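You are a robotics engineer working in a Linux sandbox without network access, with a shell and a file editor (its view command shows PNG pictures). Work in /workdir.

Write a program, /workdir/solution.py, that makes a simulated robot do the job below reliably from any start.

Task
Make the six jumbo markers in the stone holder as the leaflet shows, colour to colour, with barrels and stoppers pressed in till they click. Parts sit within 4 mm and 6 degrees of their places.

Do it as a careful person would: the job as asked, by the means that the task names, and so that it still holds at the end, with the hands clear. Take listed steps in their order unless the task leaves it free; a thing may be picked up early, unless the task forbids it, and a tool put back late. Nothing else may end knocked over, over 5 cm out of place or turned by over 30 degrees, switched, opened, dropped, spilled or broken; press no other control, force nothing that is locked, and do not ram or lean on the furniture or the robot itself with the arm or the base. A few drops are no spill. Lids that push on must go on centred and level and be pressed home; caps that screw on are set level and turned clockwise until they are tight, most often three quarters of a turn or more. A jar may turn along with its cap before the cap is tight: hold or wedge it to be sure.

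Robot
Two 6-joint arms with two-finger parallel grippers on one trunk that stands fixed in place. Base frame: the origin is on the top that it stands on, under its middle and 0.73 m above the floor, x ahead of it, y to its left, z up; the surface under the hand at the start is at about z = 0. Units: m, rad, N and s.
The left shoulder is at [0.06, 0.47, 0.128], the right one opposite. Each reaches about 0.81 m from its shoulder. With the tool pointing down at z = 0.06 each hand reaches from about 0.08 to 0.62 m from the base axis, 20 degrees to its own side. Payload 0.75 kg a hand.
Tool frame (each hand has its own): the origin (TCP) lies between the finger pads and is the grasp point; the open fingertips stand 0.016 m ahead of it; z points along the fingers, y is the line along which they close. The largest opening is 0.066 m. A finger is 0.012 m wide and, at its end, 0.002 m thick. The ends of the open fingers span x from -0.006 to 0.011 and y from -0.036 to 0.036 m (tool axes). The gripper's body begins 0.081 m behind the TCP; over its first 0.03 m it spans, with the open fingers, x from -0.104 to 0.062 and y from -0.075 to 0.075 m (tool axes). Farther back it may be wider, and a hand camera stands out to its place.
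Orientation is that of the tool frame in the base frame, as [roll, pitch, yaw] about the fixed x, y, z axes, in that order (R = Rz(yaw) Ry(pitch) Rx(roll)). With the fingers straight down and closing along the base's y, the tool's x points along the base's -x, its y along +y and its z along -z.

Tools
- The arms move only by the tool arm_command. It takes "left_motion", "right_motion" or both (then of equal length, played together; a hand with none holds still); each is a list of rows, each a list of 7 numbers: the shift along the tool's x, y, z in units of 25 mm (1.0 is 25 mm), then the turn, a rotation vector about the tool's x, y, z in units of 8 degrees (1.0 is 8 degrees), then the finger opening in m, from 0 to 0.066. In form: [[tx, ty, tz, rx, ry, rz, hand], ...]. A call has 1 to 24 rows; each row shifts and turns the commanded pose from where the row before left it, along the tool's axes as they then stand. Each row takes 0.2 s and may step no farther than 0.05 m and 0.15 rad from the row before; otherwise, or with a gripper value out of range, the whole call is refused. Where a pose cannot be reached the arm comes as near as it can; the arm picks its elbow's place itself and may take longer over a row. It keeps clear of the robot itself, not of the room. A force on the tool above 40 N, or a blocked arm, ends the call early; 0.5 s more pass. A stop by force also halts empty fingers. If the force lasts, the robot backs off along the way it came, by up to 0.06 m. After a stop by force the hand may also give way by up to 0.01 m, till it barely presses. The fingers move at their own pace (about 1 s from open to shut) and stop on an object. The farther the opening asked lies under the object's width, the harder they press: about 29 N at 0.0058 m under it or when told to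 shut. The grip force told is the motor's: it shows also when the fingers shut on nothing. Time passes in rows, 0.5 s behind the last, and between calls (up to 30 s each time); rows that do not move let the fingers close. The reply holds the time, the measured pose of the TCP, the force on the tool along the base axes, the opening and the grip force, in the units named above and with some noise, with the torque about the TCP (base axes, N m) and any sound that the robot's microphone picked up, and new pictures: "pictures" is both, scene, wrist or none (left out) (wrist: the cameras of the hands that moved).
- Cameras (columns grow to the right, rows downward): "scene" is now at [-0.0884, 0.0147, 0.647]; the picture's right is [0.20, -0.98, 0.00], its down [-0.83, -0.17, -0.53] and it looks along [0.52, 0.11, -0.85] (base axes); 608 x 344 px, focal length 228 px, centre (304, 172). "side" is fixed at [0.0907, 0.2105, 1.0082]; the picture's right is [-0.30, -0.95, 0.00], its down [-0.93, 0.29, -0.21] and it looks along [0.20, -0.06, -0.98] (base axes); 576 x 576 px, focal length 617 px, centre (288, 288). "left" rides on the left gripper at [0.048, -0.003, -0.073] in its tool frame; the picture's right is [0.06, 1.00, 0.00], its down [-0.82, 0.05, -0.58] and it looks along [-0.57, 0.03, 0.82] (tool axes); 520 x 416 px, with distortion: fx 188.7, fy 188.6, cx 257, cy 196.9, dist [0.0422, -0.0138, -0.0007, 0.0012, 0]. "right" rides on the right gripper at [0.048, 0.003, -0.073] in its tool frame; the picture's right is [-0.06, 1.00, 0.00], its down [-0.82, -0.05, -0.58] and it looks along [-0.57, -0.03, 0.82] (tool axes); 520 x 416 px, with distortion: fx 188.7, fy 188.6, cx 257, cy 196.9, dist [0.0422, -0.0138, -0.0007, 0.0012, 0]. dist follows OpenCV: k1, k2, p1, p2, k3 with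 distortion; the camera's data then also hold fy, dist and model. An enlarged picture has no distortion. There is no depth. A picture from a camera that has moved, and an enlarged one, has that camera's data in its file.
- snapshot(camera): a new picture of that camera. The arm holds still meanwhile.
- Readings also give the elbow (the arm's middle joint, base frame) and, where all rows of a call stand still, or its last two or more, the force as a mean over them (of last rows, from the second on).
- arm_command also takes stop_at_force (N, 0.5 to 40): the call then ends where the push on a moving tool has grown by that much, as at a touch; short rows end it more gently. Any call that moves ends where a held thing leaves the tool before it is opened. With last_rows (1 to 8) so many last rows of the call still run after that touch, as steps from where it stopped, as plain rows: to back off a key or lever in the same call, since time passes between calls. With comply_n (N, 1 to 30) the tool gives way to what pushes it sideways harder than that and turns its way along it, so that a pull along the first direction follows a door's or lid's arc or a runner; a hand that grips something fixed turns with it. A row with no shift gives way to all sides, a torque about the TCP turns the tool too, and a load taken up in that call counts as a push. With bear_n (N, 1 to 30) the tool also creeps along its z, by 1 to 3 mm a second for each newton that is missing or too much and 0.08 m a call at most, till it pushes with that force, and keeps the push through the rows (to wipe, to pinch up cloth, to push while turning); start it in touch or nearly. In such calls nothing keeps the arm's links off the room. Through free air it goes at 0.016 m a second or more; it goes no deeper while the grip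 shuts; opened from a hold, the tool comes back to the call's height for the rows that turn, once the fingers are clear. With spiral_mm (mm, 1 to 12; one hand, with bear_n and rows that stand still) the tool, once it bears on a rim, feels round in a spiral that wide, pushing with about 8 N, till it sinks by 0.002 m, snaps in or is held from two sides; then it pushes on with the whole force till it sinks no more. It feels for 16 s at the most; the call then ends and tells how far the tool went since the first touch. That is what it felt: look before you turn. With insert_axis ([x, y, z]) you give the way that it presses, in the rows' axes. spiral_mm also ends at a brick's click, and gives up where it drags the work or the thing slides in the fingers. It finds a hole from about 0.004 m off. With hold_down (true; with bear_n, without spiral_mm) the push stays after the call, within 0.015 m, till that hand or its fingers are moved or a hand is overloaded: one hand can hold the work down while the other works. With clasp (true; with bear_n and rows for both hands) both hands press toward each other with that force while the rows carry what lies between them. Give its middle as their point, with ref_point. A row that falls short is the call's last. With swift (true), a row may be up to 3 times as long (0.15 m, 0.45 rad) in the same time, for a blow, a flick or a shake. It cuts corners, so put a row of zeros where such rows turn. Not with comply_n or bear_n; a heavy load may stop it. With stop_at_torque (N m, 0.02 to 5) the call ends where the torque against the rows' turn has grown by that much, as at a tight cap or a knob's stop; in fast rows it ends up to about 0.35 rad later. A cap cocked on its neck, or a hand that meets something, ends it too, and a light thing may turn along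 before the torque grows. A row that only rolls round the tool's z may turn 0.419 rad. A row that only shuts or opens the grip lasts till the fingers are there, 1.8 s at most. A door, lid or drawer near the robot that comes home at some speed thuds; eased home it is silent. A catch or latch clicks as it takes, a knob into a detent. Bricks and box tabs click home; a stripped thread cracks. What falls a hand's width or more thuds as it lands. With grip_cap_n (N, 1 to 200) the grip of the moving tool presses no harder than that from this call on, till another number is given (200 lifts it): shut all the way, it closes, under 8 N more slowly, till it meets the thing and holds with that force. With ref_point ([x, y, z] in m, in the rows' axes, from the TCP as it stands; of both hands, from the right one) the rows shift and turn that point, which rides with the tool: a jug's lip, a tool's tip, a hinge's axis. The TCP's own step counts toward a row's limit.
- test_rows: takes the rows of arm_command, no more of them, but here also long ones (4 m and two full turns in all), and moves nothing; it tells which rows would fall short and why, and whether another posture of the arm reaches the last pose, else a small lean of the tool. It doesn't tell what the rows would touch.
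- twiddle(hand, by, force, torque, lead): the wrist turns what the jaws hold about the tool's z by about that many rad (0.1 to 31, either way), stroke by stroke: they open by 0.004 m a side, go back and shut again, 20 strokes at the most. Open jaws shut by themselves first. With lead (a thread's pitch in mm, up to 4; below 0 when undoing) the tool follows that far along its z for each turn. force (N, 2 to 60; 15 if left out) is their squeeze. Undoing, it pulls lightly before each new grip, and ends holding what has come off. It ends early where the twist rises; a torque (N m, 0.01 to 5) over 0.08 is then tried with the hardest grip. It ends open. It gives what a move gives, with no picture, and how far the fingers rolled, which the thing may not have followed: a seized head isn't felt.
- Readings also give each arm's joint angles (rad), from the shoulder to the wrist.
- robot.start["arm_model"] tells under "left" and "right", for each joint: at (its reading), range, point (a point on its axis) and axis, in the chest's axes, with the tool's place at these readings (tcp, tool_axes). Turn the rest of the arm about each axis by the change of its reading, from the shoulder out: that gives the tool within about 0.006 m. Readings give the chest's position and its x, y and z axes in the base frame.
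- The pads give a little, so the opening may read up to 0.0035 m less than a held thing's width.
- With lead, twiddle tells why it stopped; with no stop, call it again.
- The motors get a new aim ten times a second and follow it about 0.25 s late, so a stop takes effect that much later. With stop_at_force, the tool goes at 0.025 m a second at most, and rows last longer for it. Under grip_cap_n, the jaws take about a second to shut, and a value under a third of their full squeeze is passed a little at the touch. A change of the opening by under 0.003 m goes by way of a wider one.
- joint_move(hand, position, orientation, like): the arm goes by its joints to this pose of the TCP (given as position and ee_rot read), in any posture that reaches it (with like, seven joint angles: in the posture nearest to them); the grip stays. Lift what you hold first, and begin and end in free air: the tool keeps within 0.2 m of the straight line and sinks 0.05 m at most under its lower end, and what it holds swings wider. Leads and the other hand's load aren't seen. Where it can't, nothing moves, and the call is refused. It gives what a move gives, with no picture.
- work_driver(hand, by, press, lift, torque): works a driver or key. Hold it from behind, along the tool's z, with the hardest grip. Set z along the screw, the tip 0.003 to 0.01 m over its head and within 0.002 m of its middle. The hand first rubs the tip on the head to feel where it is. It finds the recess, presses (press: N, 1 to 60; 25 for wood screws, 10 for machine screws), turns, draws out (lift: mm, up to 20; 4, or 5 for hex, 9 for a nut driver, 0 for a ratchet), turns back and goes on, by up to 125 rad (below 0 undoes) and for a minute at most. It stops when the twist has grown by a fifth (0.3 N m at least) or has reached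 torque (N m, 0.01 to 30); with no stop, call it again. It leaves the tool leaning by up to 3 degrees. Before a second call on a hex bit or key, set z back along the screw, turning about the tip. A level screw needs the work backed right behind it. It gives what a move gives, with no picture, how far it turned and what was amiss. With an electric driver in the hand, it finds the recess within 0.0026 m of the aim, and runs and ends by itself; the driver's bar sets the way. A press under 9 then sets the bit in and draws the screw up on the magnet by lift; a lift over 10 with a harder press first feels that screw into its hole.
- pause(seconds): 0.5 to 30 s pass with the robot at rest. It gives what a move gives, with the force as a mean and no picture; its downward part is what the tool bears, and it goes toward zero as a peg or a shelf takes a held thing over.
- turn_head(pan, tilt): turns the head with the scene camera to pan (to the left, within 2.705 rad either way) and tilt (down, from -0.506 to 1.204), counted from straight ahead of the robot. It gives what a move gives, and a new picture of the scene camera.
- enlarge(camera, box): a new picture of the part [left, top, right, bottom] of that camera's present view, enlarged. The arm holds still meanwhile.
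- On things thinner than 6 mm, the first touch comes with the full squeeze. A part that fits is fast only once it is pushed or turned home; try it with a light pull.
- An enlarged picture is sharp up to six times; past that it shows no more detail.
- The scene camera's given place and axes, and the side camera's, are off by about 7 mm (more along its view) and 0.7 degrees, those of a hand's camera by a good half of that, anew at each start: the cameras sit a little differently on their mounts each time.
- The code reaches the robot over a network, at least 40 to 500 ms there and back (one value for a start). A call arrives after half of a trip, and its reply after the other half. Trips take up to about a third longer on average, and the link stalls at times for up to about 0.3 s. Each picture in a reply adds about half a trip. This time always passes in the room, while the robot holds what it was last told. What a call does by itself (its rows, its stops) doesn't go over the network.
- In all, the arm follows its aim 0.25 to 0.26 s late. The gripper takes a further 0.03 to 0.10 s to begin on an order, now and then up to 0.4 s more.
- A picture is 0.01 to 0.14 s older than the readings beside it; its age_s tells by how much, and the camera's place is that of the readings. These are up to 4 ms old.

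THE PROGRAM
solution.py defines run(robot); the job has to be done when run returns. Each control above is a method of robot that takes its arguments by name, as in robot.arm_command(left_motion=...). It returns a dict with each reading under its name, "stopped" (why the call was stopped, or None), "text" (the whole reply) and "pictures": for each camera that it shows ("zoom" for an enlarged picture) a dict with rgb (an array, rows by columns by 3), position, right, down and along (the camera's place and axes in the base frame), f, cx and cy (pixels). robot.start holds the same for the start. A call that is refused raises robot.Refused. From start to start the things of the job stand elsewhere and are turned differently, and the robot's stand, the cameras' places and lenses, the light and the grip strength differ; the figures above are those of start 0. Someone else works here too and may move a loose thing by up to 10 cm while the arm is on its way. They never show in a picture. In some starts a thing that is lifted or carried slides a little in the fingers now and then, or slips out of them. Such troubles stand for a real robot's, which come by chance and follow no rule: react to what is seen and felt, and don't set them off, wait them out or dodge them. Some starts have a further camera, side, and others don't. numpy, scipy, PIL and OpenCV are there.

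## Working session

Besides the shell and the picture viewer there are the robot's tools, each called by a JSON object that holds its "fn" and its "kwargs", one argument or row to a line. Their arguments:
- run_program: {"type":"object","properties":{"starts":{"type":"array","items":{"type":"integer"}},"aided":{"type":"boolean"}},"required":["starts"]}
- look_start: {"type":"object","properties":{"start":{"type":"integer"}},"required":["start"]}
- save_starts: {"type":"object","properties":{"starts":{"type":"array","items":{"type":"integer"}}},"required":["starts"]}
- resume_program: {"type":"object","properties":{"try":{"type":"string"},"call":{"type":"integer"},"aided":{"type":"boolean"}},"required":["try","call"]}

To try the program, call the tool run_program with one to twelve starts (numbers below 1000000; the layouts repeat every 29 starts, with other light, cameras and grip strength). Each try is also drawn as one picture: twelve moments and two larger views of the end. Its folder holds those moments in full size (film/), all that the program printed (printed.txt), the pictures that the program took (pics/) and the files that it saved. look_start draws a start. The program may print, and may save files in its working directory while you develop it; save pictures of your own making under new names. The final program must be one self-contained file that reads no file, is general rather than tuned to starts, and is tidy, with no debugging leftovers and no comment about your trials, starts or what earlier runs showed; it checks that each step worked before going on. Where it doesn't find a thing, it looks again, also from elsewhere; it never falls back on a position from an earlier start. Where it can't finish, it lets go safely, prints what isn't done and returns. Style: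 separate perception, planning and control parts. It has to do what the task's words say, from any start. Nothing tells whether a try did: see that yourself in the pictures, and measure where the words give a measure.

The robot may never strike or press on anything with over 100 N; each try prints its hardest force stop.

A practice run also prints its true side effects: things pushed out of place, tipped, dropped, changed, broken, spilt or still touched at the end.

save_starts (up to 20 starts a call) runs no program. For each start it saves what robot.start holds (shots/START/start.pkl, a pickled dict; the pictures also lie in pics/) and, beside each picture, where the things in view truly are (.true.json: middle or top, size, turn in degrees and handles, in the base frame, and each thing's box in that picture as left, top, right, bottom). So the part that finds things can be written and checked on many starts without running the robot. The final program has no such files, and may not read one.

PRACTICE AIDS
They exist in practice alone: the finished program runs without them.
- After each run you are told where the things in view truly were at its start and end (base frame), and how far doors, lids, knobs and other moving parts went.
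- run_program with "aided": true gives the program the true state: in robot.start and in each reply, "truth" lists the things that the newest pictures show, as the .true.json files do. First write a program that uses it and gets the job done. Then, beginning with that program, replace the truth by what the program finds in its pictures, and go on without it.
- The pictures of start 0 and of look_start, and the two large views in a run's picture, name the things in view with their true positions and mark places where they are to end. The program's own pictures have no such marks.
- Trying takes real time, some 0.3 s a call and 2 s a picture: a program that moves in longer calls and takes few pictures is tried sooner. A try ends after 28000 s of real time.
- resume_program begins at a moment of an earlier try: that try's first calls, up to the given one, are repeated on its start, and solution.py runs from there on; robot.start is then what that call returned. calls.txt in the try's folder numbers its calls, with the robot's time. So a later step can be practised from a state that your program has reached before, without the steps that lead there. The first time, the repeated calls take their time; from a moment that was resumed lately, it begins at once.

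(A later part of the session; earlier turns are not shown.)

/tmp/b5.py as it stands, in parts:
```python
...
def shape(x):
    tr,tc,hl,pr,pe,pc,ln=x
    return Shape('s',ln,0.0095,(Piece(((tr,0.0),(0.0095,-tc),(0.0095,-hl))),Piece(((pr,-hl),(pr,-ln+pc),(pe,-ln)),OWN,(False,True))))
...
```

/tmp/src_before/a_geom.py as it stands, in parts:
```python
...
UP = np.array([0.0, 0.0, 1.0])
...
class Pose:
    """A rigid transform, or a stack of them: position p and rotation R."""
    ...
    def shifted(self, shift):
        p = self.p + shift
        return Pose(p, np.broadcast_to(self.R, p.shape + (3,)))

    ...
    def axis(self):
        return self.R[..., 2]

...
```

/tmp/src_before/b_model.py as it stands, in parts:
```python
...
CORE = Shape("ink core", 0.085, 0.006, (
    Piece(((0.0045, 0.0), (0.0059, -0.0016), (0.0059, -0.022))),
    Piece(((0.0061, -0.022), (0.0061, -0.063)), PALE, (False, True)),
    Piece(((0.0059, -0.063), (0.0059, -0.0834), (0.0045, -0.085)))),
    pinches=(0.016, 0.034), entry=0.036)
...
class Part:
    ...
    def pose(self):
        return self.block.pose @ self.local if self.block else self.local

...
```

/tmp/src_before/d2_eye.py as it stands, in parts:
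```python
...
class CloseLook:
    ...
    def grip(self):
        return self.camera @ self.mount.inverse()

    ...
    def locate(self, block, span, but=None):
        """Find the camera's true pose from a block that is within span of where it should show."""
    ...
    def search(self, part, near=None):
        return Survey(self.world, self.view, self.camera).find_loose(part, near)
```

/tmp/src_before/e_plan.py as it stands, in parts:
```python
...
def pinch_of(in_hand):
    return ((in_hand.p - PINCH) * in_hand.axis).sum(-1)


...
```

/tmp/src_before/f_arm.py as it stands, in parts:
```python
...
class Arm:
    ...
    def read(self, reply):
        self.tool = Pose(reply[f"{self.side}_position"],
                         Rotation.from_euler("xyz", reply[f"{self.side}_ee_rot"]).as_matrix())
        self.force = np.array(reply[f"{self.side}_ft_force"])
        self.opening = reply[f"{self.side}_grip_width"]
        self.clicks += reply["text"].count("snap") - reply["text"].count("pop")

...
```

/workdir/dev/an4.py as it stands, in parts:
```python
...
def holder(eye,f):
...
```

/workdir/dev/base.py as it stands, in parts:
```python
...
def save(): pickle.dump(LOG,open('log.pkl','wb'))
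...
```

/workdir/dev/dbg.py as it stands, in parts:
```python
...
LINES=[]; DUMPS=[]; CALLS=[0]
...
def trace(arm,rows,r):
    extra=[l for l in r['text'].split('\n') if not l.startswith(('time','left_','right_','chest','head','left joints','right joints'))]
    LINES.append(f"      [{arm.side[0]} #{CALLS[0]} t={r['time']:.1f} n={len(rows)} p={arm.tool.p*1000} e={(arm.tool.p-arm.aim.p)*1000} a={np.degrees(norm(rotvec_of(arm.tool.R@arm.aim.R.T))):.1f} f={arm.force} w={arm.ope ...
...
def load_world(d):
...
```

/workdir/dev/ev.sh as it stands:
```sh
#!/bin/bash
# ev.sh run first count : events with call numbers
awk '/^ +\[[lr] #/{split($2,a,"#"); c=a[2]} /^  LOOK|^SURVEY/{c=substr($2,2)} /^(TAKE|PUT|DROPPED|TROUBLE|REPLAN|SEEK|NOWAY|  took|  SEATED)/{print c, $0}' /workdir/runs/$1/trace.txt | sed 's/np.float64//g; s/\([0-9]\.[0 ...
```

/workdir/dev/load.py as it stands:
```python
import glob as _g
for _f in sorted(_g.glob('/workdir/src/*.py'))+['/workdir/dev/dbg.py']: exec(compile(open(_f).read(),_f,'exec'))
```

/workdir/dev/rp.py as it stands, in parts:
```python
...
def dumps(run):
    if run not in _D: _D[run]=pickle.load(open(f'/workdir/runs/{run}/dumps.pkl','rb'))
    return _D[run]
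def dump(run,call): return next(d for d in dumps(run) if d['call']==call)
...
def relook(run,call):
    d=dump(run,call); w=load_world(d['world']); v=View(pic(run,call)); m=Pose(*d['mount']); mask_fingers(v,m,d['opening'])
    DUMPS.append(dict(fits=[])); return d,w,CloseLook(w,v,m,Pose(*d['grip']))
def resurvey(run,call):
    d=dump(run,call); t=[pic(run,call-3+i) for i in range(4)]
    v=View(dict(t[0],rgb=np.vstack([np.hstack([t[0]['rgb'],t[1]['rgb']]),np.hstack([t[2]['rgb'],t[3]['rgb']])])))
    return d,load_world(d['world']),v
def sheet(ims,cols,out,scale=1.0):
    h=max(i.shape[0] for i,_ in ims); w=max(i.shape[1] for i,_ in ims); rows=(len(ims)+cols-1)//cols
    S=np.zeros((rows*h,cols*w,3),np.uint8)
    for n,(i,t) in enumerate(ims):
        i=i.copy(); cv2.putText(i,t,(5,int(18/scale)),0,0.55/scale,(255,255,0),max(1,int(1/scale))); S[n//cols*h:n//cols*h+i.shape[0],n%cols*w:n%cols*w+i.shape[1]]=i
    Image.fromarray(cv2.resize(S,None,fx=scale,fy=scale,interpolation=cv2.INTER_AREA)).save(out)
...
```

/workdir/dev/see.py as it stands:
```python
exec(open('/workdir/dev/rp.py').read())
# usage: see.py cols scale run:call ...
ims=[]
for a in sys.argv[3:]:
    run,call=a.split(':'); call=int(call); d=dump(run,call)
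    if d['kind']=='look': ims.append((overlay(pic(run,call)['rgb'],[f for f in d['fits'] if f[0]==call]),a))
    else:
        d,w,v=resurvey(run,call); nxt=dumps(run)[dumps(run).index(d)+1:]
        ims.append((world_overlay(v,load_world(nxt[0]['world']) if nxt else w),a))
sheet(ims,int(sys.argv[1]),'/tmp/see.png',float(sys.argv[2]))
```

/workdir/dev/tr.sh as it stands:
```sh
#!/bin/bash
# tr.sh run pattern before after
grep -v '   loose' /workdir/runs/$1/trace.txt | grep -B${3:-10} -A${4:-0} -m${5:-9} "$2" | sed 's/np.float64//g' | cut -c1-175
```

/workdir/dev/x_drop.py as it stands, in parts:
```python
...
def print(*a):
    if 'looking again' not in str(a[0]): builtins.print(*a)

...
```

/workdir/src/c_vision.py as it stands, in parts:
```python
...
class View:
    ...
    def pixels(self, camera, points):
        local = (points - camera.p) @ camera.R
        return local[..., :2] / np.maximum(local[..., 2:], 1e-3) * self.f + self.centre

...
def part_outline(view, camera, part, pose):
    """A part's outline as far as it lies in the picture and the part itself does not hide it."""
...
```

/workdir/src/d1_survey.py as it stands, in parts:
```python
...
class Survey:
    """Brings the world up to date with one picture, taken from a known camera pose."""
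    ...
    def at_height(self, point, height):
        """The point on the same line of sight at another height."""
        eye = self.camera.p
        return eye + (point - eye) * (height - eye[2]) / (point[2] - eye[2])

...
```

```bash
cd /workdir && export OMP_NUM_THREADS=1 OPENBLAS_NUM_THREADS=1 && python3 dev/see.py 3 0.55 025_start2010:844 025_start2010:847 025_start2010:853 025_start2010:867 025_start2010:870 025_start2010:876; grep -n "purple stopper" runs/025_start2010/trace.txt | grep found | head -3; ls runs/025_start2010/ | head
```

```text
130:  found purple stopper 0.79 [0.79, 0.74, 0.63, 0.53, 0.44, 0.35, 0.09, 0.0]
789:  found purple stopper 0.74 [0.74, 0.74, 0.6, 0.56, 0.52, 0.35, 0.14, 0.0]
1431:  found purple stopper 0.74 [0.74, 0.58, 0.53, 0.5, 0.49, 0.35, 0.14, 0.0]
calls.txt
dumps.pkl
film
film.png
pics
printed.txt
solution.py
trace.txtTraceback (most recent call last):
  File "/workdir/dev/see.py", line 5, in <module>
    run,call=a.split(':'); call=int(call); d=dump(run,call)
                                             ~~~~^^^^^^^^^^
  File "<string>", line 12, in dump
StopIteration
```

View /tmp/see.png

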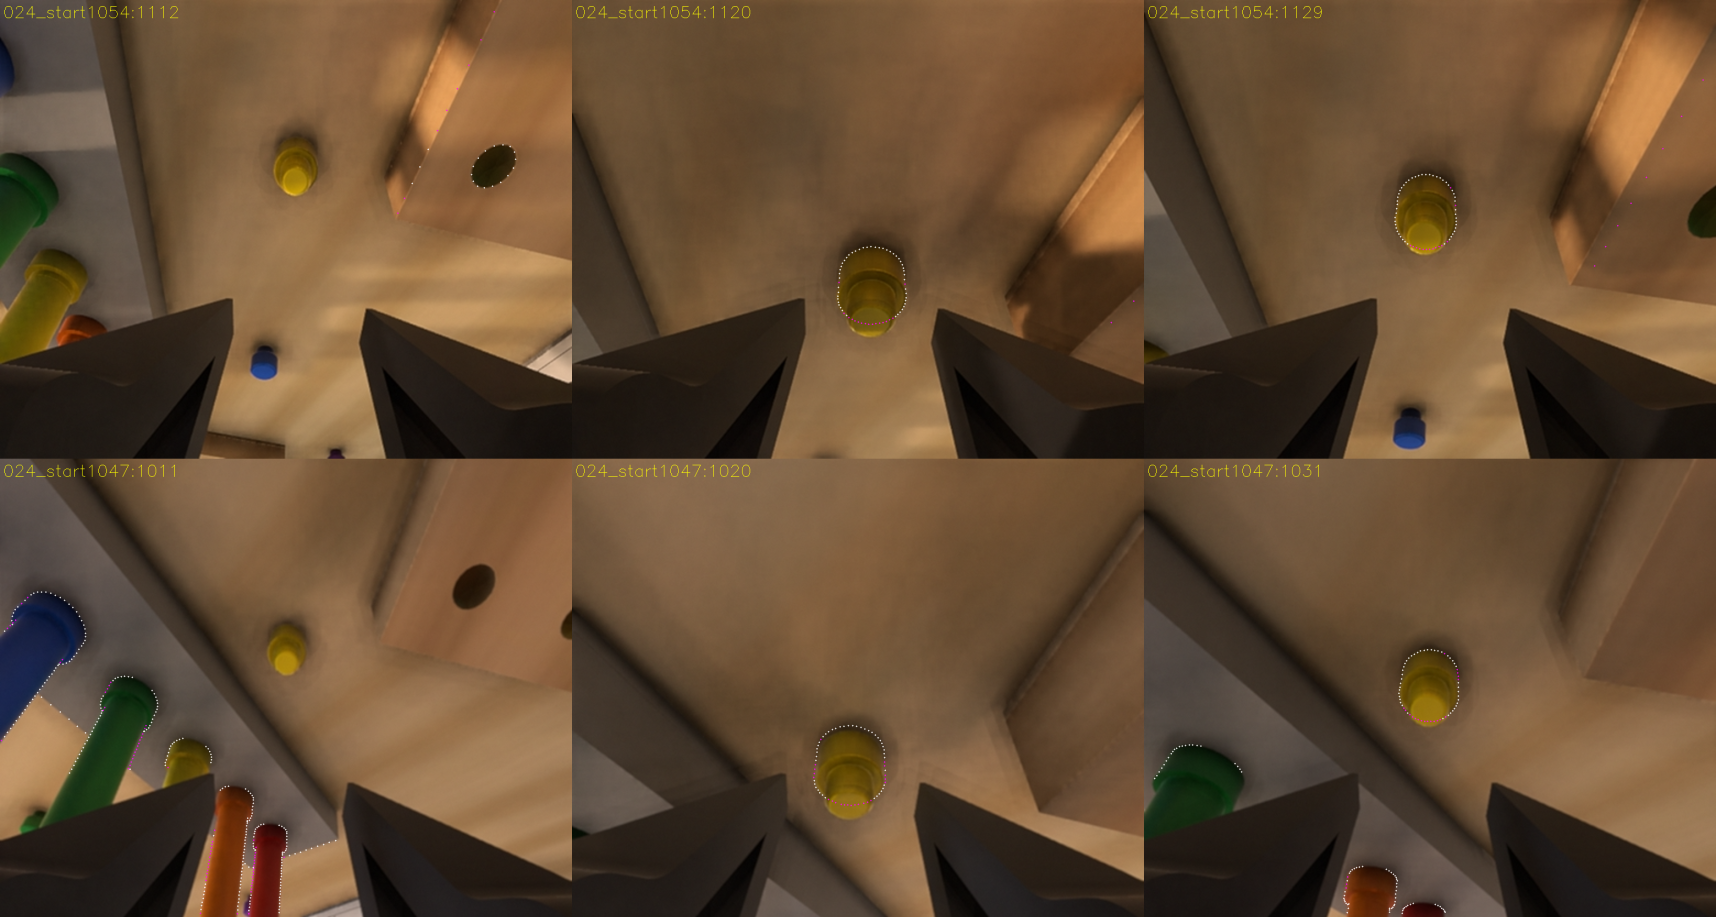

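```bash
cd /workdir && export OMP_NUM_THREADS=1 OPENBLAS_NUM_THREADS=1 && grep "LOOK\|SURVEY" runs/025_start2010/trace.txt | awk '{print $2}' | tr '\n' ' ' | cut -c900-; python3 dev/see.py 3 0.55 025_start2010:844 025_start2010:847 025_start2010:853 && python3 - <<'E'
exec(open('/workdir/dev/rp.py').read())
d,w,v=resurvey('025_start2010',[x['call'] for x in dumps('025_start2010') if x['kind']=='survey' and x['call']>856][0])
im=np.clip(v.rgb*255,0,255).astype(np.uint8); u=v.pixels(v.stated,np.array([0.3,-0.1,0.01])).astype(int)
c=cv2.resize(im[u[1]-60:u[1]+60,u[0]-120:u[0]+120],None,fx=4,fy=4,interpolation=cv2.INTER_CUBIC)
a=np.array(Image.open('/tmp/see.png')); S=np.zeros((a.shape[0]+c.shape[0],a.shape[1],3),np.uint8); S[:a.shape[0]]=a; S[a.shape[0]:,:c.shape[1]]=c; Image.fromarray(S).save('/tmp/see.png')
print(w.holder.pose.p,np.degrees(w.holder.pose.yaw),w.racks[CORE].pose.p,np.degrees(w.racks[CORE].pose.yaw),w.named['purple stopper'].pose.p*1000)
E
```

```text
55 #1158 #1164 #1176 #1180 #1183 #1189 #1201 #1205 #1208 #1213 
[0.29 0.06 0.  ] -89.67269835363834 [ 0.26 -0.2   0.  ] 92.51835865935986 [302.98 -88.19   3.85]
```

View /tmp/see.png

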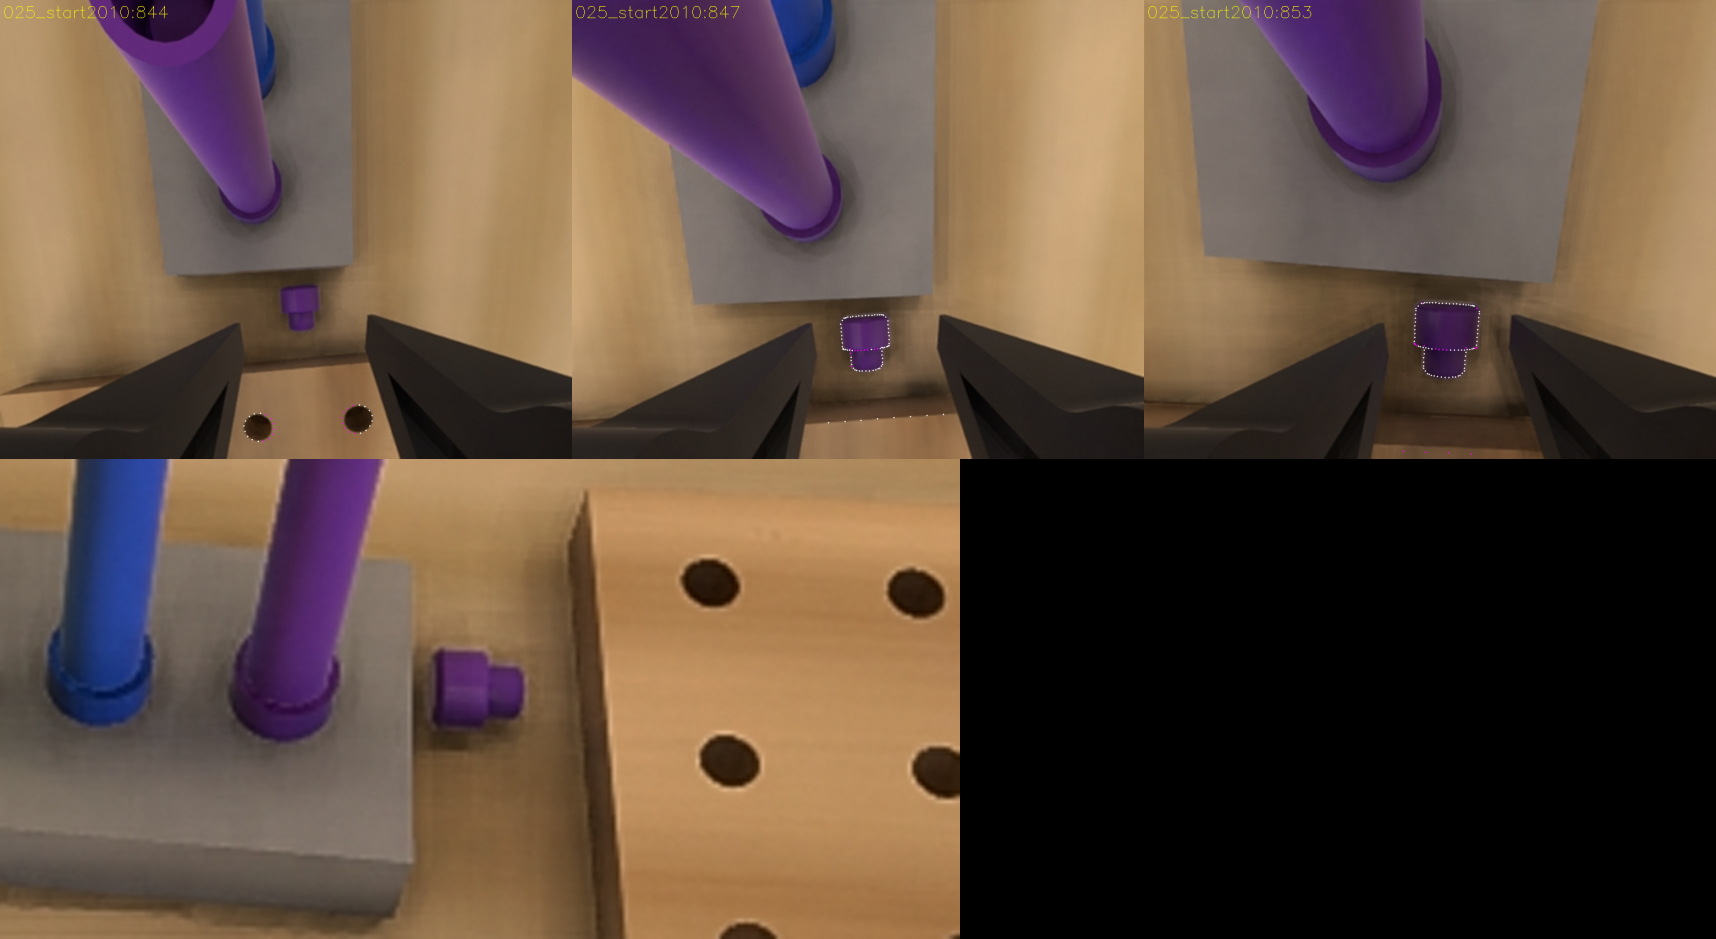

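```bash
cd /workdir && export OMP_NUM_THREADS=1 OPENBLAS_NUM_THREADS=1 && grep -B1 "TROUBLE" runs/025_start2010/trace.txt | grep '\[r' | cut -c1-130; grep "eased" runs/025_start2010/trace.txt | tail -16 | tr '\n' ';' | cut -c1-900; python3 - <<'E'
exec(open('/workdir/dev/rp.py').read())
run='025_start2010'
for d in dumps(run):
    if d['kind']=='survey':
        nx=dumps(run)[dumps(run).index(d)+1:]
        if nx:
            w=load_world(nx[0]['world']); p=w.named['purple stopper']; print(d['call'],p.pose.p*1000,p.pose.axis, w.racks[CORE].pose.p*1000,w.holder.pose.p*1000)
        if d['call']>900: break
for c in (844,847,853):
    d,w,look=relook(run,c); print(c,'grip',look.grip.p*1000,look.grip.axis, look.grip.R[:,0])
    LINES.clear(); ok=look.locate(w.holder,0.016); print(ok,LINES); print(' by holder',look.grip.p*1000,look.grip.axis)
    part=w.named['purple stopper']; p=look.search(part,part.pose.p); print(' part',p.p*1000,p.axis)
E
```

```text
      [r #856 t=1247.0 n=1 p=[ 302.8 -109.    15.2] e=[2.84 2.14 7.39] a=0.7 f=[ 0.3 -2.5  9.9] w=33.7]  
      [r #879 t=1291.5 n=1 p=[ 301.2 -107.7   15.2] e=[3.91 1.82 7.04] a=0.7 f=[ 0.1 -2.1  9.5] w=34.2]  
      [r #903 t=1336.8 n=1 p=[ 302.6 -107.5   15.1] e=[6.57 0.89 8.77] a=0.8 f=[ 0.3 -3.2 13.8] w=33.1]  
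      [r #927 t=1383.4 n=1 p=[ 302.2 -109.3   15.2] e=[5.91 0.16 8.81] a=0.6 f=[-1.5 -5.6 14.4] w=33.0]  
      [r #951 t=1429.8 n=1 p=[ 301.9 -108.7   15.2] e=[5.89 1.76 7.11] a=0.8 f=[ 0.9 -2.3 10.8] w=33.7]  
      [r #974 t=1475.6 n=1 p=[ 301.7 -109.4   15.2] e=[6.26 0.86 7.36] a=0.5 f=[-0.1 -2.1  9.2] w=33.7]  
      [r #998 t=1521.3 n=1 p=[ 301.6 -107.5   15.3] e=[2.01 1.49 9.28] a=0.4 f=[-4.8 -6.7 12.5] w=32.7]  
      [r #1022 t=1567.6 n=1 p=[ 299.7 -107.1   15.1] e=[0.95 3.12 9.78] a=0.8 f=[-4.9 -6.  10.3] w=33.8]  
      [r #1046 t=1614.2 n=1 p=[ 301.9 -107.4   15.2] e=[ 3.89  2.12 10.03] a=0.8 f=[-0.5 -3.3 14.7] w=33.9]  
      [r #1071 t=1661.9 n=1 p=[ 301.4 -108.3   15.4] e=[ 5.96 -0.29 10.44] a=0.6 f=[-1.7 -6.1 13.2] w=33.1]  
      [r #1095 t=1708.4 n=1 p=[ 302.3 -107.9   15.4] e=[ 5.59  1.4  10.66] a=0.6 f=[ 0.  -3.4 14.1] w=32.6]  
      [r #1119 t=1755.1 n=1 p=[ 301.  -108.8   15.1] e=[ 5.37  0.28 10.17] a=0.6 f=[-2.4 -4.2 10.3] w=33.2]  
      [r #1143 t=1802.7 n=1 p=[ 301.4 -109.5   15.3] e=[ 6.76 -1.76  8.42] a=0.6 f=[-2.6 -7.2 10.7] w=33.2]  
      [r #1168 t=1852.0 n=1 p=[ 300.9 -108.5   15.1] e=[ 3.67  3.78 11.15] a=0.8 f=[-1.  -3.5 12. ] w=32.9]  
      [r #1193 t=1903.8 n=1 p=[ 301.8 -107.3   15. ] e=[ 4.82  4.16 11.58] a=0.7 f=[-1.8 -3.3 12.2] w=32.9]  
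      [r #1217 t=1951.6 n=1 p=[ 299.6 -107.9   15.2] e=[ 1.89  2.75 12.73] a=0.8 f=[-4.8 -7.5 13. ] w=32.9]  
  eased [ 1. -1.] -1.284390035060045 -4.996850562192853;  eased [ 0.  -0.5] -1.9707239911099481 -3.348231042361942;  eased [ 1.  -0.5] -0.9601541202268089 -3.3244045388753642;  eased [ 0.5 -1. ] -0.9534469406124648 -3.926666211548982;  eased [ 1. -1.] -1.1815675728206465 -4.9588921654848095;  eased [ 1. -1.] -1.071666088431962 -4.661649024657667;  eased [ 1.  -0.5] -0.8153534595283923 -2.954537407945235;  eased [ 0.  -0.5] -1.3804905533776508 -2.760427846541163;  eased [ 1.  -0.5] -1.1218960967996108 -3.5160632790071817;  eased [ 1.  -0.5] -0.9116467191963157 -2.9976545755023514;  eased [ 1.  -0.5] -0.9265405769591297 -3.325750543944881;  eased [ 0. -1.] -0.977458976316054 -3.521367604308736;  eased [ 1. -1.] -1.0677303176493784 -4.8330322085375945;  eased [ 0.5 -1. ] -0.549509985147416 -3.4548217454466212;  eased [ 0.5 -0.5] -1.7788429792065623 -3.5183481351920496;  eased [ 0.  -0.5] -1
11 [303.42 -88.28   9.45] [ 0.    1.   -0.01] [ 260.5  -201.29    0.  ] [285.09  55.81   0.  ]
312 [303.27 -88.25   9.45] [-0.01  1.   -0.  ] [ 260.49 -201.28    0.  ] [285.46  55.94   0.  ]
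596 [303.2  -88.19   9.45] [-0.01  1.   -0.  ] [ 257.68 -203.      0.  ] [285.57  55.77   0.  ]
864 [303.26 -88.23   9.46] [-0.01  1.   -0.  ] [ 257.68 -203.12    0.  ] [285.6  55.6   0. ]
887 [303.25 -88.2    9.45] [-0.01  1.   -0.  ] [ 257.67 -203.12    0.  ] [285.6  55.6   0. ]
911 [303.28 -88.2    9.45] [-0.01  1.   -0.  ] [ 257.67 -203.12    0.  ] [285.6  55.6   0. ]
844 grip [ 304.05 -106.58  109.54] [ 0.01  0.34 -0.94] [-0.01  0.94  0.34]
True ['    locate holder 123 0.78 [-1.09  2.3   0.28] [-0.29  0.23 -0.03] 1']
 by holder [ 302.6  -104.74  109.9 ] [ 0.    0.34 -0.94]
 part [303.31 -87.27   9.29] [-0.03  1.   -0.02]
847 grip [305.54 -94.58  70.8 ] [-0.    0.33 -0.94] [-0.03  0.94  0.33]
True ['    locate holder 59 0.58 [ 7.57 -7.63 -3.47] [3.71 2.65 0.59] 1']
 by holder [309.15 -96.43  66.19] [-0.05  0.39 -0.92]
 part [302.9  -86.43   1.19] [-0.05  1.    0.  ]
853 grip [ 304.32 -100.22   32.06] [-0.05  0.31 -0.95] [-0.14  0.94  0.31]
True ['    locate holder 78 0.94 [0.64 0.89 0.07] [-0.17  0.05 -0.02] 1']
 by holder [304.87 -99.6   32.18] [-0.05  0.31 -0.95]
 part [303.68 -87.66   3.71] [-0.03  1.   -0.01]
```

```bash
cd /workdir && export OMP_NUM_THREADS=1 OPENBLAS_NUM_THREADS=1 && python3 - <<'E'
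exec(open('/workdir/dev/rp.py').read())
run='025_start2010'; ims=[]
for c in (844,847,853):
    d,w,look=relook(run,c); part=w.named['purple stopper']; v=look.view
    p=look.search(part,part.pose.p); print(c,'cam',look.camera.p*1000,'mount',look.mount.p*1000,'part',p.p*1000,v.f)
    S=Survey(w,v,look.camera); mid=p(part.shape.tip/2)
    for q,t in ((p,'fit'),(p.shifted(S.at_height(mid,0.0095)-mid),'z9.5')):
        o=part_outline(v,look.camera,part,q); px=v.pixels(look.camera,o.points); u=px.mean(0).astype(int); k=5
        im=cv2.resize(np.clip(v.rgb*255*1.5,0,255).astype(np.uint8)[u[1]-45:u[1]+45,u[0]-45:u[0]+45],None,fx=k,fy=k,interpolation=cv2.INTER_CUBIC)
        for a in px: cv2.circle(im,tuple(((a-u+45+0.5)*k).astype(int)),1,(255,255,255),-1)
        ims.append((im,f'{c} {t}'))
sheet(ims[::2]+ims[1::2],3,'/tmp/see.png')
E
```

```text
844 cam [301.12 -88.1  198.2 ] mount [ 47.67  -1.83 -77.04] part [305.12 -88.6    9.32] 346.5
847 cam [302.5  -74.95 159.21] mount [ 47.67  -1.83 -77.04] part [302.48 -88.98   3.76] 346.5
853 cam [299.68 -79.53 120.16] mount [ 47.67  -1.83 -77.04] part [303.16 -88.2    3.65] 346.5
```

View /tmp/see.png

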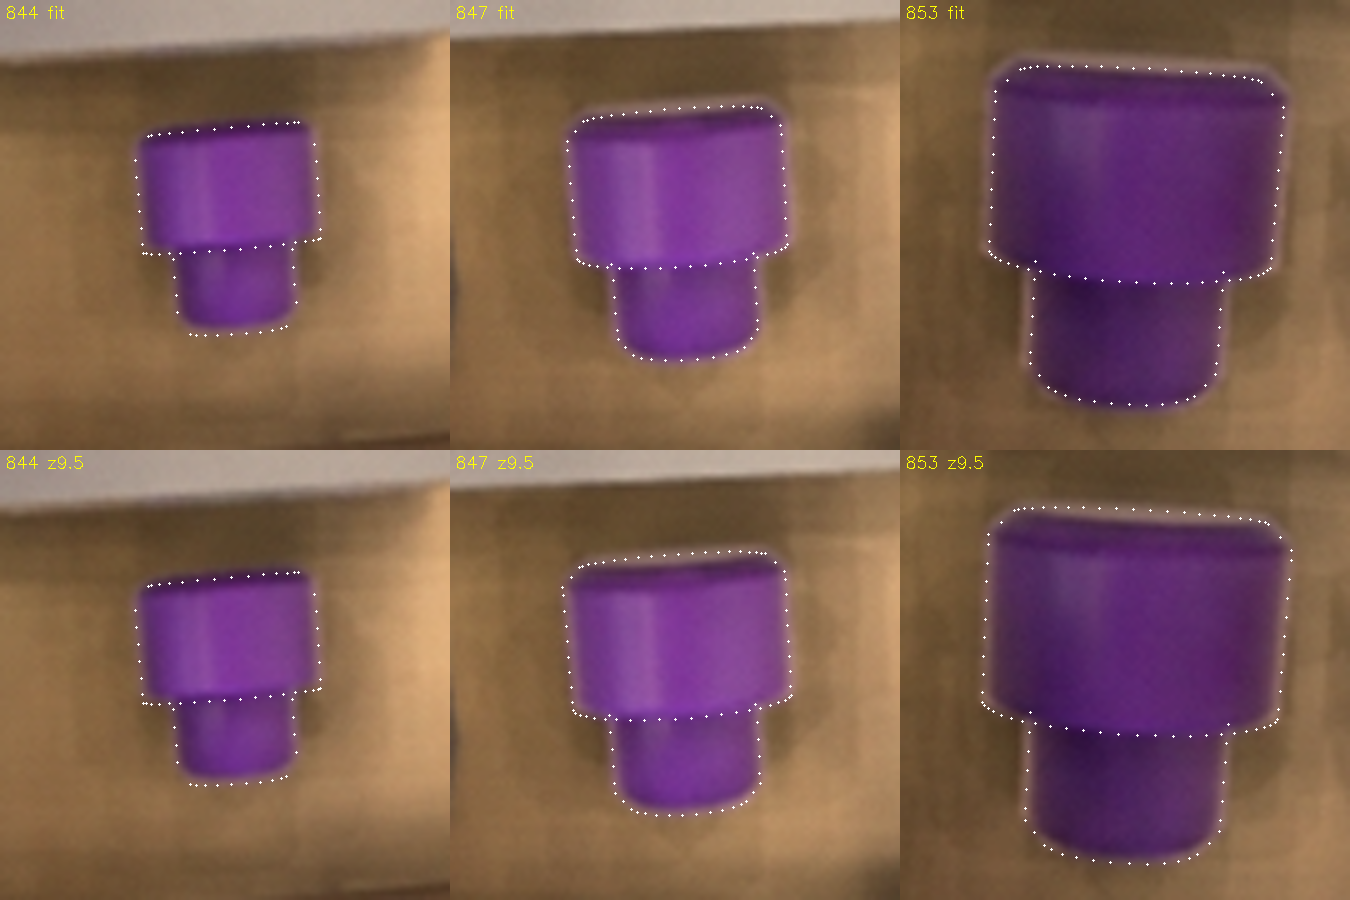

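```bash
cd /workdir && export OMP_NUM_THREADS=1 OPENBLAS_NUM_THREADS=1 && cat > dev/heights.py <<'E'
# stopper takes: height seen at the last look, pinch as thought at the take, pinch as seen in the hand afterwards
exec(open('/workdir/dev/rp.py').read())
import re,glob
rows=[]
for run in sys.argv[1:]:
    L=open(f'/workdir/runs/{run}/trace.txt').read().split('\n'); D={d['call']:d for d in dumps(run)}; calls=sorted(D)
    num=lambda l:[float(x) for x in re.findall(r'-?\d+\.?\d*(?:e-?\d+)?',l.split('stopper')[1])]
    looks=[]; 
    for i,l in enumerate(L):
        if l.startswith('TAKE'): looks=[]
        if l.startswith('  LOOK'): looks.append([int(l.split()[1][1:]),False])
        if l.startswith('  offset') and looks: looks[-1][1]=True
        if l.startswith('  took') and 'stopper' in l:
            name=' '.join(l.split()[1:3]); last=looks[-1][0]
            w=load_world(D[last]['world']); part=w.named[name]
            if part.block: continue
            m=[x for x in L[i-25:i] if x.startswith('    measure '+name)]
            z=part.pose.p[2]*1000+(num(m[-1])[4] if m else 0)
            nxt=[D[c] for c in calls if c>last][:2]
            if len(nxt)<2 or not nxt[1].get('held'): continue
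            a,b=Pose(*nxt[0]['in_hand']),Pose(*nxt[1]['in_hand'])
            up=part.pose.axis[2]
            # height of the pinch point relative to the part, along the world's vertical at the take
            v=Pose(*D[last]['grip']).R.T@UP
            rows.append((run,last,name.split()[0],round(up,1),sum(x[1] for x in looks),z-(21 if up>0.5 else 9.5),(b.p-a.p)@v*1000,pinch_of(b)*1000))
pickle.dump(rows,open('/tmp/heights.pkl','wb'))
E
python3 dev/heights.py $(ls runs | grep -E '^(019|022|025|018|023)_') && python3 - <<'E'
import pickle,numpy as np
R=pickle.load(open('/tmp/heights.pkl','rb'))
for r in R:
    if abs(r[3])<0.5: print(r[:5],np.round(r[5:],1))
for lab,sel in (('located',lambda r:r[4]>0),('not',lambda r:r[4]==0)):
    A=np.array([r[5:] for r in R if r[3]>0.5 and sel(r)]); dz,err,pin=A.T
    print(lab,len(A),'dz',np.percentile(dz,[0,5,25,50,75,95,100]).round(1),'err',np.percentile(err,[0,5,25,50,75,95,100]).round(1),'fit',np.polyfit(dz,err,1).round(2),'sd',err.std().round(2),(err-np.polyval(np.polyfit(dz,err,1),dz)).std().round(2),'pinch',np.percentile(pin,[0,5,50,95,100]).round(1))
for c in 'red orange yellow green blue purple'.split():
    A=np.array([r[5:] for r in R if r[3]>0.5 and r[2]==c]); print(c,A.mean(0).round(1),A.std(0).round(1))
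E
```

```text
('019_start1039', 657, 'orange', np.float64(0.0), 3) [1.2 0.2 6.8]
('019_start1039', 738, 'orange', np.float64(-0.0), 0) [-1.6  0.4  7.1]
('019_start1039', 869, 'blue', np.float64(-0.0), 0) [-1.4  1.7  4.1]
('019_start1039', 905, 'blue', np.float64(0.0), 0) [-2.3  3.2  6.3]
('019_start1039', 1024, 'orange', np.float64(-0.0), 0) [-0.6 -4.5  1.6]
('019_start1039', 1064, 'orange', np.float64(-0.0), 0) [-1.8  1.1  7.4]
('019_start1040', 867, 'green', np.float64(0.0), 0) [-0.9  0.5  3. ]
('019_start1040', 918, 'green', np.float64(-0.0), 0) [-2.7  3.3  9.1]
('019_start1041', 825, 'blue', np.float64(-0.0), 3) [-4.2  3.5  5.7]
('022_start1050', 924, 'blue', np.float64(-0.0), 0) [-0.9  3.2  8.8]
('022_start1058', 673, 'orange', np.float64(-0.0), 0) [1.2 0.3 5.9]
('022_start1058', 811, 'blue', np.float64(-0.0), 0) [-0.7  0.5  5.5]
('022_start1058', 850, 'blue', np.float64(-0.0), 0) [-10.1   6.2   7.4]
('022_start1058', 921, 'purple', np.float64(0.0), 0) [0.8 2.1 7.9]
('022_start1068', 648, 'orange', np.float64(0.0), 3) [1.4 0.1 5.9]
('022_start1068', 691, 'orange', np.float64(-0.0), 0) [2.3 1.6 0.3]
('022_start1068', 831, 'blue', np.float64(-0.0), 0) [-0.3  2.7  6.6]
('022_start1075', 878, 'purple', np.float64(-0.0), 0) [-0.9  2.1  6.4]
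('023_start1046', 1038, 'purple', np.float64(-0.0), 0) [-4.   2.1  7.2]
('025_start2011', 602, 'red', np.float64(-0.0), 0) [-0.9  1.9  7.3]
located 129 dz [-3.  -1.9 -0.9  0.2  1.3  3.1  4.8] err [-7.1 -3.5 -1.8 -0.8  0.4  1.2  1.9] fit [-0.55 -0.71] sd 1.52 1.24 pinch [-1.5  2.   5.1  7.5  9.7]
not 127 dz [-3.3 -2.3 -0.9  0.   1.4  3.6  6.6] err [-4.9 -2.9 -1.6 -0.5  0.7  1.4  2.9] fit [-0.55 -0.31] sd 1.45 1.07 pinch [-0.2  2.2  5.1  7.4  9. ]
red [-0.1 -0.5  5.3] [1.7 1.6 1.9]
orange [ 0.6 -0.9  4.7] [1.4 1.3 1.7]
yellow [ 1.1 -1.3  4.2] [1.8 1.2 1.4]
green [-0.1 -0.5  5.2] [1.5 1.4 1.3]
blue [ 0.2 -0.5  5.3] [1.6 1.8 1.9]
purple [ 0.1 -0.4  5.1] [1.8 1.4 1.5]
```

```bash
cd /workdir && dev/tr.sh 025_start2013 "TROUBLE" 17 0 1; echo; dev/tr.sh 025_start2017 "TROUBLE" 17 0 1; echo; dev/ev.sh 025_start2023 570 12;  dev/tr.sh 025_start2023 "TROUBLE" 22 0 1
```

```text
  offset left [3.29 1.24 2.71] [-0.53 -0.21  1.38]
    measure yellow barrel 67 0.97 [ 0.16 -0.    0.05] [ 0.01 -0.01  1.  ]
      [l #419 t=455.4 n=1 p=[219.1 149.7 241.5] e=[-2.08 -0.13  4.85] a=0.8 f=[-1.   0.4  2.5] w=10.7]  
      [l #420 t=456.1 n=1 p=[220.2 150.  231.7] e=[-1.11  0.14  3.45] a=0.7 f=[0.4 0.2 2.5] w=10.7]  
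      [l #421 t=456.9 n=1 p=[219.9 149.7 229.4] e=[-1.    0.03  4.16] a=0.6 f=[-1.8  0.1  2.8] w=10.7]  
      [l #422 t=457.7 n=1 p=[220.  149.6 227.6] e=[-0.76 -0.08  4.36] a=0.6 f=[-0.7 -0.7  3.8] w=10.7]  
      [l #423 t=458.5 n=1 p=[220.  149.9 225.2] e=[-0.57  0.15  3.96] a=0.6 f=[ 0.2 -0.1  1.7] w=10.7]  
  lowered 0 [-0.39 -0.17  1.03]
  LOOK #424 left span 0.006
    held kept yellow ink core 78 0.72 [-7.39  0.02 -3.6 ] 31.58 [37.12  0.15 68.82]
    locate holder 434 0.92 [-0.82 -0.79 -0.76] [ 0.01 -0.12 -0.07] 1
  offset left [2.47 0.41 2.01] [-0.59 -0.26  1.49]
    measure yellow barrel 87 0.97 [-0.08 -0.25 -0.06] [ 0.01 -0.01  1.  ]
      [l #425 t=460.6 n=1 p=[220.3 148.9 222.8] e=[-0.34 -1.07  4.21] a=0.7 f=[0.3 0.3 2.7] w=10.7]  
      [l #426 t=461.4 n=1 p=[220.6 148.8 222.1] e=[ 0.16 -2.59  5.51] a=1.0 f=[ 0.6 -3.1  7.9] w=10.7]  
      [l #427 t=462.1 n=1 p=[220.  149.8 222.1] e=[ 0.21 -3.42  7.51] a=1.4 f=[ 1.  -3.1  7.8] w=10.7]  
      [l #428 t=462.9 n=1 p=[219.8 150.7 222.1] e=[ 0.35 -3.89  9.51] a=1.8 f=[ 1.3 -4.1 10.5] w=10.7]  
TROUBLE the left hand met something on its way down 

    locate holder 388 0.91 [-0.91 -1.16  0.29] [ 0.14  0.04 -0.03] 1
  offset left [-14.21  -4.61   9.71] [ 3.5 -2.7 -5.6]
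    measure yellow barrel 63 0.93 [ 0.11  1.15 -0.02] [-0.01 -0.01  1.  ]
      [l #428 t=560.1 n=1 p=[206.3 120.8 232.3] e=[1.05 1.6  5.16] a=0.8 f=[ 0.2 -0.1  2.5] w=10.8]  
      [l #429 t=561.0 n=1 p=[205.5 122.1 223.3] e=[0.49 1.86 4.58] a=0.6 f=[-0.1 -0.1  2.9] w=10.8]  
      [l #430 t=562.0 n=1 p=[205.7 122.  220.6] e=[0.34 1.93 5.36] a=0.7 f=[-0.3 -0.7  2.7] w=10.8]  
      [l #431 t=562.9 n=1 p=[205.6 122.1 218.5] e=[-0.    2.08  5.26] a=0.7 f=[-0.5 -0.7  2.1] w=10.8]  
      [l #432 t=563.9 n=1 p=[206.6 122.2 216.3] e=[0.71 2.24 5.06] a=0.7 f=[-0.4  0.2  2.4] w=10.8]  
  lowered 0 [-0.43 -0.22  0.68]
  LOOK #433 left span 0.006
    held kept yellow ink core 88 0.86 [-7.79 -0.12 -5.98] 31.25 [36.3   0.36 66.69]
    locate holder 501 0.87 [ 0.88 -0.92 -0.43] [-0.09 -0.14  0.45] 1
  offset left [-12.67  -5.45   9.43] [ 3.18 -2.81 -5.94]
    measure yellow barrel 67 0.8 [ 0.45 -0.32 -0.07] [ 0.   -0.01  1.  ]
      [l #434 t=566.4 n=1 p=[206.5 123.  212.8] e=[2.1  2.63 4.65] a=0.6 f=[-0.4 -0.6  3.2] w=10.8]  
      [l #435 t=567.3 n=1 p=[206.8 122.4 212.3] e=[3.78 2.49 6.15] a=0.9 f=[1.4 0.3 4.6] w=10.8]  
      [l #436 t=568.2 n=1 p=[206.5 121.2 212.3] e=[5.2  0.8  8.15] a=1.2 f=[ 2.  -1.6  8.6] w=10.8]  
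TROUBLE the left hand met something on its way down 

585 REPLAN put
585 PUT purple ink core right 1.4 final
592 TROUBLE the holder is not where it was 
599 PUT purple ink core right 1.4 final
605 TROUBLE the holder is not where it was 
612 PUT purple ink core right 1.4 final
618 TROUBLE the holder is not where it was 
625 PUT purple ink core right 1.4 final
631 TROUBLE the holder is not where it was 
638 PUT purple ink core right 1.4 final
644 TROUBLE the holder is not where it was 
651 PUT purple ink core right 1.4 final
      [r #580 t=598.4 n=1 p=[150.2 163.6 209.5] e=[ 0.12  0.22 15.19] a=1.8 f=[-0.8 -1.   9.7] w=10.8]  
  depth -2.1 push 6.6 tip [0.64 1.15 2.08] top [-0.03 -0.3   2.05]
      [r #581 t=599.6 n=3 p=[150.1 163.1 209.6] e=[-0.24  2.87  6.92] a=1.5 f=[1.5 4.3 8.8] w=10.8]  
      [r #582 t=600.4 n=1 p=[149.6 160.6 209.7] e=[-1.16 -2.61 -6.98] a=1.0 f=[ -1.9 -11.3  -3.4] w=10.8]  
      [r #583 t=601.3 n=1 p=[150.1 162.4 222.4] e=[-1.01 -2.56 -6.28] a=1.0 f=[ -2.  -11.4  -3.8] w=10.8]  
      [r #584 t=602.0 n=1 p=[150.4 163.  235.7] e=[-0.71 -2.45 -4.98] a=1.0 f=[ -2.1 -11.9  -4. ] w=10.8]  
      [r #585 t=602.8 n=1 p=[150.4 163.3 247.3] e=[-0.5  -2.22 -5.38] a=1.0 f=[ -2.7 -11.9  -5.4] w=10.8]  
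REPLAN put
PUT purple ink core right 1.4 final
      [r #586 t=606.0 n=12 p=[100.5 -71.7 502.9] e=[-1.74  5.2  -7.4 ] a=0.7 f=[2.3 7.5 9.7] w=10.8]  
      [r #587 t=607.2 n=3 p=[103.1 -73.1 501.1] e=[-2.61  4.93 -9.18] a=1.3 f=[1.2 5.1 4.9] w=10.8]  
      [r #588 t=608.2 n=2 p=[105.  -60.8 453.9] e=[-2.2   4.01 -6.38] a=1.1 f=[0.8 6.8 7.6] w=10.8]  
  LOOK #589 right span 0.016
    held kept purple ink core 76 0.73 [-20.62   0.21 -14.41] 42.04 [36.3  -0.41 48.71]
    held moved purple ink core 76 0.73 [-20.66   0.2  -14.35] 42.08 [36.31 -0.41 48.73]
    locate holder 218 0.92 [ 6.51 -2.69  5.71] [ 0.24  0.49 -3.19] 1
  offset right [  4.54 -10.92   3.89] [ 4.35 -0.11 -5.71]
      [r #590 t=611.6 n=5 p=[116.   14.  448.5] e=[-3.3  -1.92 -5.44] a=0.9 f=[-1.6 -7.9 -9.7] w=10.8]  
      [r #591 t=613.8 n=8 p=[138.9 166.8 213.5] e=[ -0.68   3.34 -21.41] a=2.3 f=[ 1.6 14.8  2.6] w=10.8]  
  LOOK #592 right span 0.006
    held kept purple ink core 94 0.9 [-20.56   0.22 -14.54] 41.96 [36.28 -0.42 48.67]
    locate holder 155 0.9 [-7.53  2.47 -4.31] [-0.41  0.31  0.28] 0
TROUBLE the holder is not where it was 
```

```bash
cd /workdir && grep -A200 "TAKE purple ink" runs/025_start2023/trace.txt | grep -v loose | sed 's/np.float64//g' | awk '/#586/{exit} {print}' | tail -52 | cut -c1-150; ls runs/025_start2023/film
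```

```text
  offset right [-4.69 -9.13 -3.78] [ 3.44  1.66 -7.32]
    measure purple barrel 106 0.97 [ 0.83 -0.95  0.01] [ 0.01 -0.01  1.  ]
      [r #556 t=579.8 n=1 p=[146.8 166.1 218.8] e=[ -1.65   2.5  -19.11] a=2.1 f=[ 2.3 14.9  2.6] w=10.8]  
      [r #557 t=580.6 n=1 p=[149.  165.5 216.1] e=[ -1.46   2.48 -19.81] a=2.1 f=[ 3.5 15.4  2.8] w=10.8]  
  lowered 0 [ 0.03 -0.04 -0.66]
  LOOK #558 right span 0.006
    held kept purple ink core 92 0.95 [-19.93   0.29 -15.47] 41.4 [36.28 -0.43 48.28]
    locate holder 136 0.93 [-0.66 -0.56  0.13] [-0.2   0.01  0.04] 1
  offset right [-5.42 -9.78 -3.94] [ 3.43  1.87 -7.34]
    measure purple barrel 98 0.97 [-0.14  0.01 -0.01] [ 0.01 -0.01  1.  ]
      [r #559 t=582.1 n=1 p=[149.4 165.6 213.6] e=[ -1.54   1.8  -18.46] a=2.1 f=[ 2.6 12.6  2.3] w=10.8]  
      [r #560 t=582.9 n=1 p=[149.6 165.9 212.1] e=[ -1.41   1.75 -17.49] a=2.0 f=[ 1.8 13.6  2.4] w=10.8]  
      [r #561 t=583.7 n=1 p=[149.7 166.1 211.7] e=[ -1.26   1.81 -15.89] a=1.9 f=[ 2.2 11.9  2.5] w=10.8]  
      [r #562 t=584.5 n=1 p=[150.8 166.2 210.8] e=[ -0.04   1.93 -14.79] a=1.8 f=[ 2.3 12.   2.2] w=10.8]  
      [r #563 t=585.2 n=1 p=[151.  166.2 209.9] e=[  1.37   2.17 -13.69] a=1.6 f=[ 2.9 12.8  4.4] w=10.8]  
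  lowered 0 [-1.59 -0.45 -0.81]
      [r #564 t=586.0 n=1 p=[150.1 163.8 230.5] e=[  1.27   0.   -17.09] a=1.8 f=[-0.7 -5.1 -3.7] w=10.8]  
      [r #565 t=586.8 n=1 p=[148.7 164.2 215.6] e=[ -0.28   1.48 -19.89] a=2.2 f=[ 2.1 13.8  2.5] w=10.8]  
      [r #566 t=587.6 n=1 p=[149.6 163.9 211.4] e=[ -0.44   1.49 -20.47] a=2.0 f=[ 2.9 13.5  2.5] w=10.8]  
      [r #567 t=588.3 n=1 p=[149.6 163.9 210.8] e=[ -0.63   1.59 -19.07] a=1.9 f=[ 2.5 14.2  1.5] w=10.8]  
      [r #568 t=589.1 n=1 p=[149.7 163.9 210.3] e=[ -0.7    1.75 -17.57] a=1.8 f=[ 2.4 13.9  2.5] w=10.8]  
      [r #569 t=589.9 n=1 p=[149.8 163.5 210.3] e=[ -0.7    1.6  -15.57] a=1.6 f=[ 1.9 12.8  3.1] w=10.8]  
      [r #570 t=590.7 n=1 p=[150.  163.4 210.1] e=[ -0.59   1.62 -13.77] a=1.4 f=[ 2.8 13.6  3.4] w=10.8]  
  lowered 1 [-0.15 -0.45 -1.14]
  depth -2.6 push 0.3 tip [0.17 0.43 2.64] top [-0.15 -0.31  2.63]
      [r #571 t=591.4 n=1 p=[150.  163.6 210. ] e=[ -0.48   2.02 -10.87] a=1.1 f=[ 1.5 10.5  5.9] w=10.8]  
  depth -2.5 push 2.8 tip [0.15 0.96 2.57] top [-0.14 -0.23  2.55]
      [r #572 t=592.2 n=1 p=[149.7 162.8 210.2] e=[-0.63  2.   -7.71] a=0.7 f=[0.5 4.1 3. ] w=10.8]  
  depth -2.8 push -0.1 tip [-0.22  0.3   2.78] top [-0.42 -1.08  2.75]
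      [r #573 t=593.0 n=1 p=[149.7 162.4 210.2] e=[-0.73  1.73 -4.71] a=0.8 f=[ 1.  11.2  6.7] w=10.8]  
  depth -2.8 push 3.6 tip [-0.1   0.    2.78] top [-0.46 -1.52  2.76]
      [r #574 t=593.8 n=1 p=[149.8 162.7 210.2] e=[-0.71  1.93 -1.79] a=0.6 f=[1.5 9.5 6. ] w=10.8]  
  depth -2.8 push 2.9 tip [0.05 0.54 2.8 ] top [-0.38 -1.3   2.77]
      [r #575 t=594.5 n=1 p=[150.1 162.6 210.2] e=[-0.36  2.21  1.11] a=0.8 f=[-0.2  4.3  5.9] w=10.8]  
  depth -2.8 push 2.8 tip [0.07 0.38 2.8 ] top [ 0.02 -1.38  2.77]
      [r #576 t=595.3 n=1 p=[149.9 162.3 210.1] e=[-0.47  2.18  3.9 ] a=1.1 f=[-0.4  1.6  5.8] w=10.8]  
  depth -2.7 push 2.7 tip [ 0.02 -0.08  2.69] top [-0.23 -1.62  2.66]
      [r #577 t=596.1 n=1 p=[149.9 160.7 210.1] e=[-0.44  0.47  6.82] a=1.0 f=[-1.3 -3.4  4.5] w=10.8]  
  depth -2.7 push 1.4 tip [-0.02 -2.25  2.64] top [-0.21 -3.02  2.63]
      [r #578 t=596.9 n=1 p=[149.9 160.7 210.1] e=[-0.43 -0.68  9.82] a=1.0 f=[-2.  -4.8  6.6] w=10.8]  
  depth -2.7 push 3.5 tip [-0.02 -2.25  2.64] top [-0.21 -3.02  2.63]
      [r #579 t=597.7 n=1 p=[150.  162.7 209.6] e=[-0.34 -0.71 12.32] a=1.3 f=[-1.4 -7.1  8.3] w=10.8]  
  depth -2.2 push 5.2 tip [0.29 0.03 2.16] top [-0.18 -1.12  2.15]
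      [r #580 t=598.4 n=1 p=[150.2 163.6 209.5] e=[ 0.12  0.22 15.19] a=1.8 f=[-0.8 -1.   9.7] w=10.8]  
  depth -2.1 push 6.6 tip [0.64 1.15 2.08] top [-0.03 -0.3   2.05]
      [r #581 t=599.6 n=3 p=[150.1 163.1 209.6] e=[-0.24  2.87  6.92] a=1.5 f=[1.5 4.3 8.8] w=10.8]  
      [r #582 t=600.4 n=1 p=[149.6 160.6 209.7] e=[-1.16 -2.61 -6.98] a=1.0 f=[ -1.9 -11.3  -3.4] w=10.8]  
      [r #583 t=601.3 n=1 p=[150.1 162.4 222.4] e=[-1.01 -2.56 -6.28] a=1.0 f=[ -2.  -11.4  -3.8] w=10.8]  
      [r #584 t=602.0 n=1 p=[150.4 163.  235.7] e=[-0.71 -2.45 -4.98] a=1.0 f=[ -2.1 -11.9  -4. ] w=10.8]  
      [r #585 t=602.8 n=1 p=[150.4 163.3 247.3] e=[-0.5  -2.22 -5.38] a=1.0 f=[ -2.7 -11.9  -5.4] w=10.8]  
REPLAN put
PUT purple ink core right 1.4 final
00_0s.png
01_61s.png
02_106s.png
03_206s.png
04_306s.png
05_468s.png
06_622s.png
07_745s.png
08_864s.png
09_1036s.png
10_1269s.png
11_1495s.png
```

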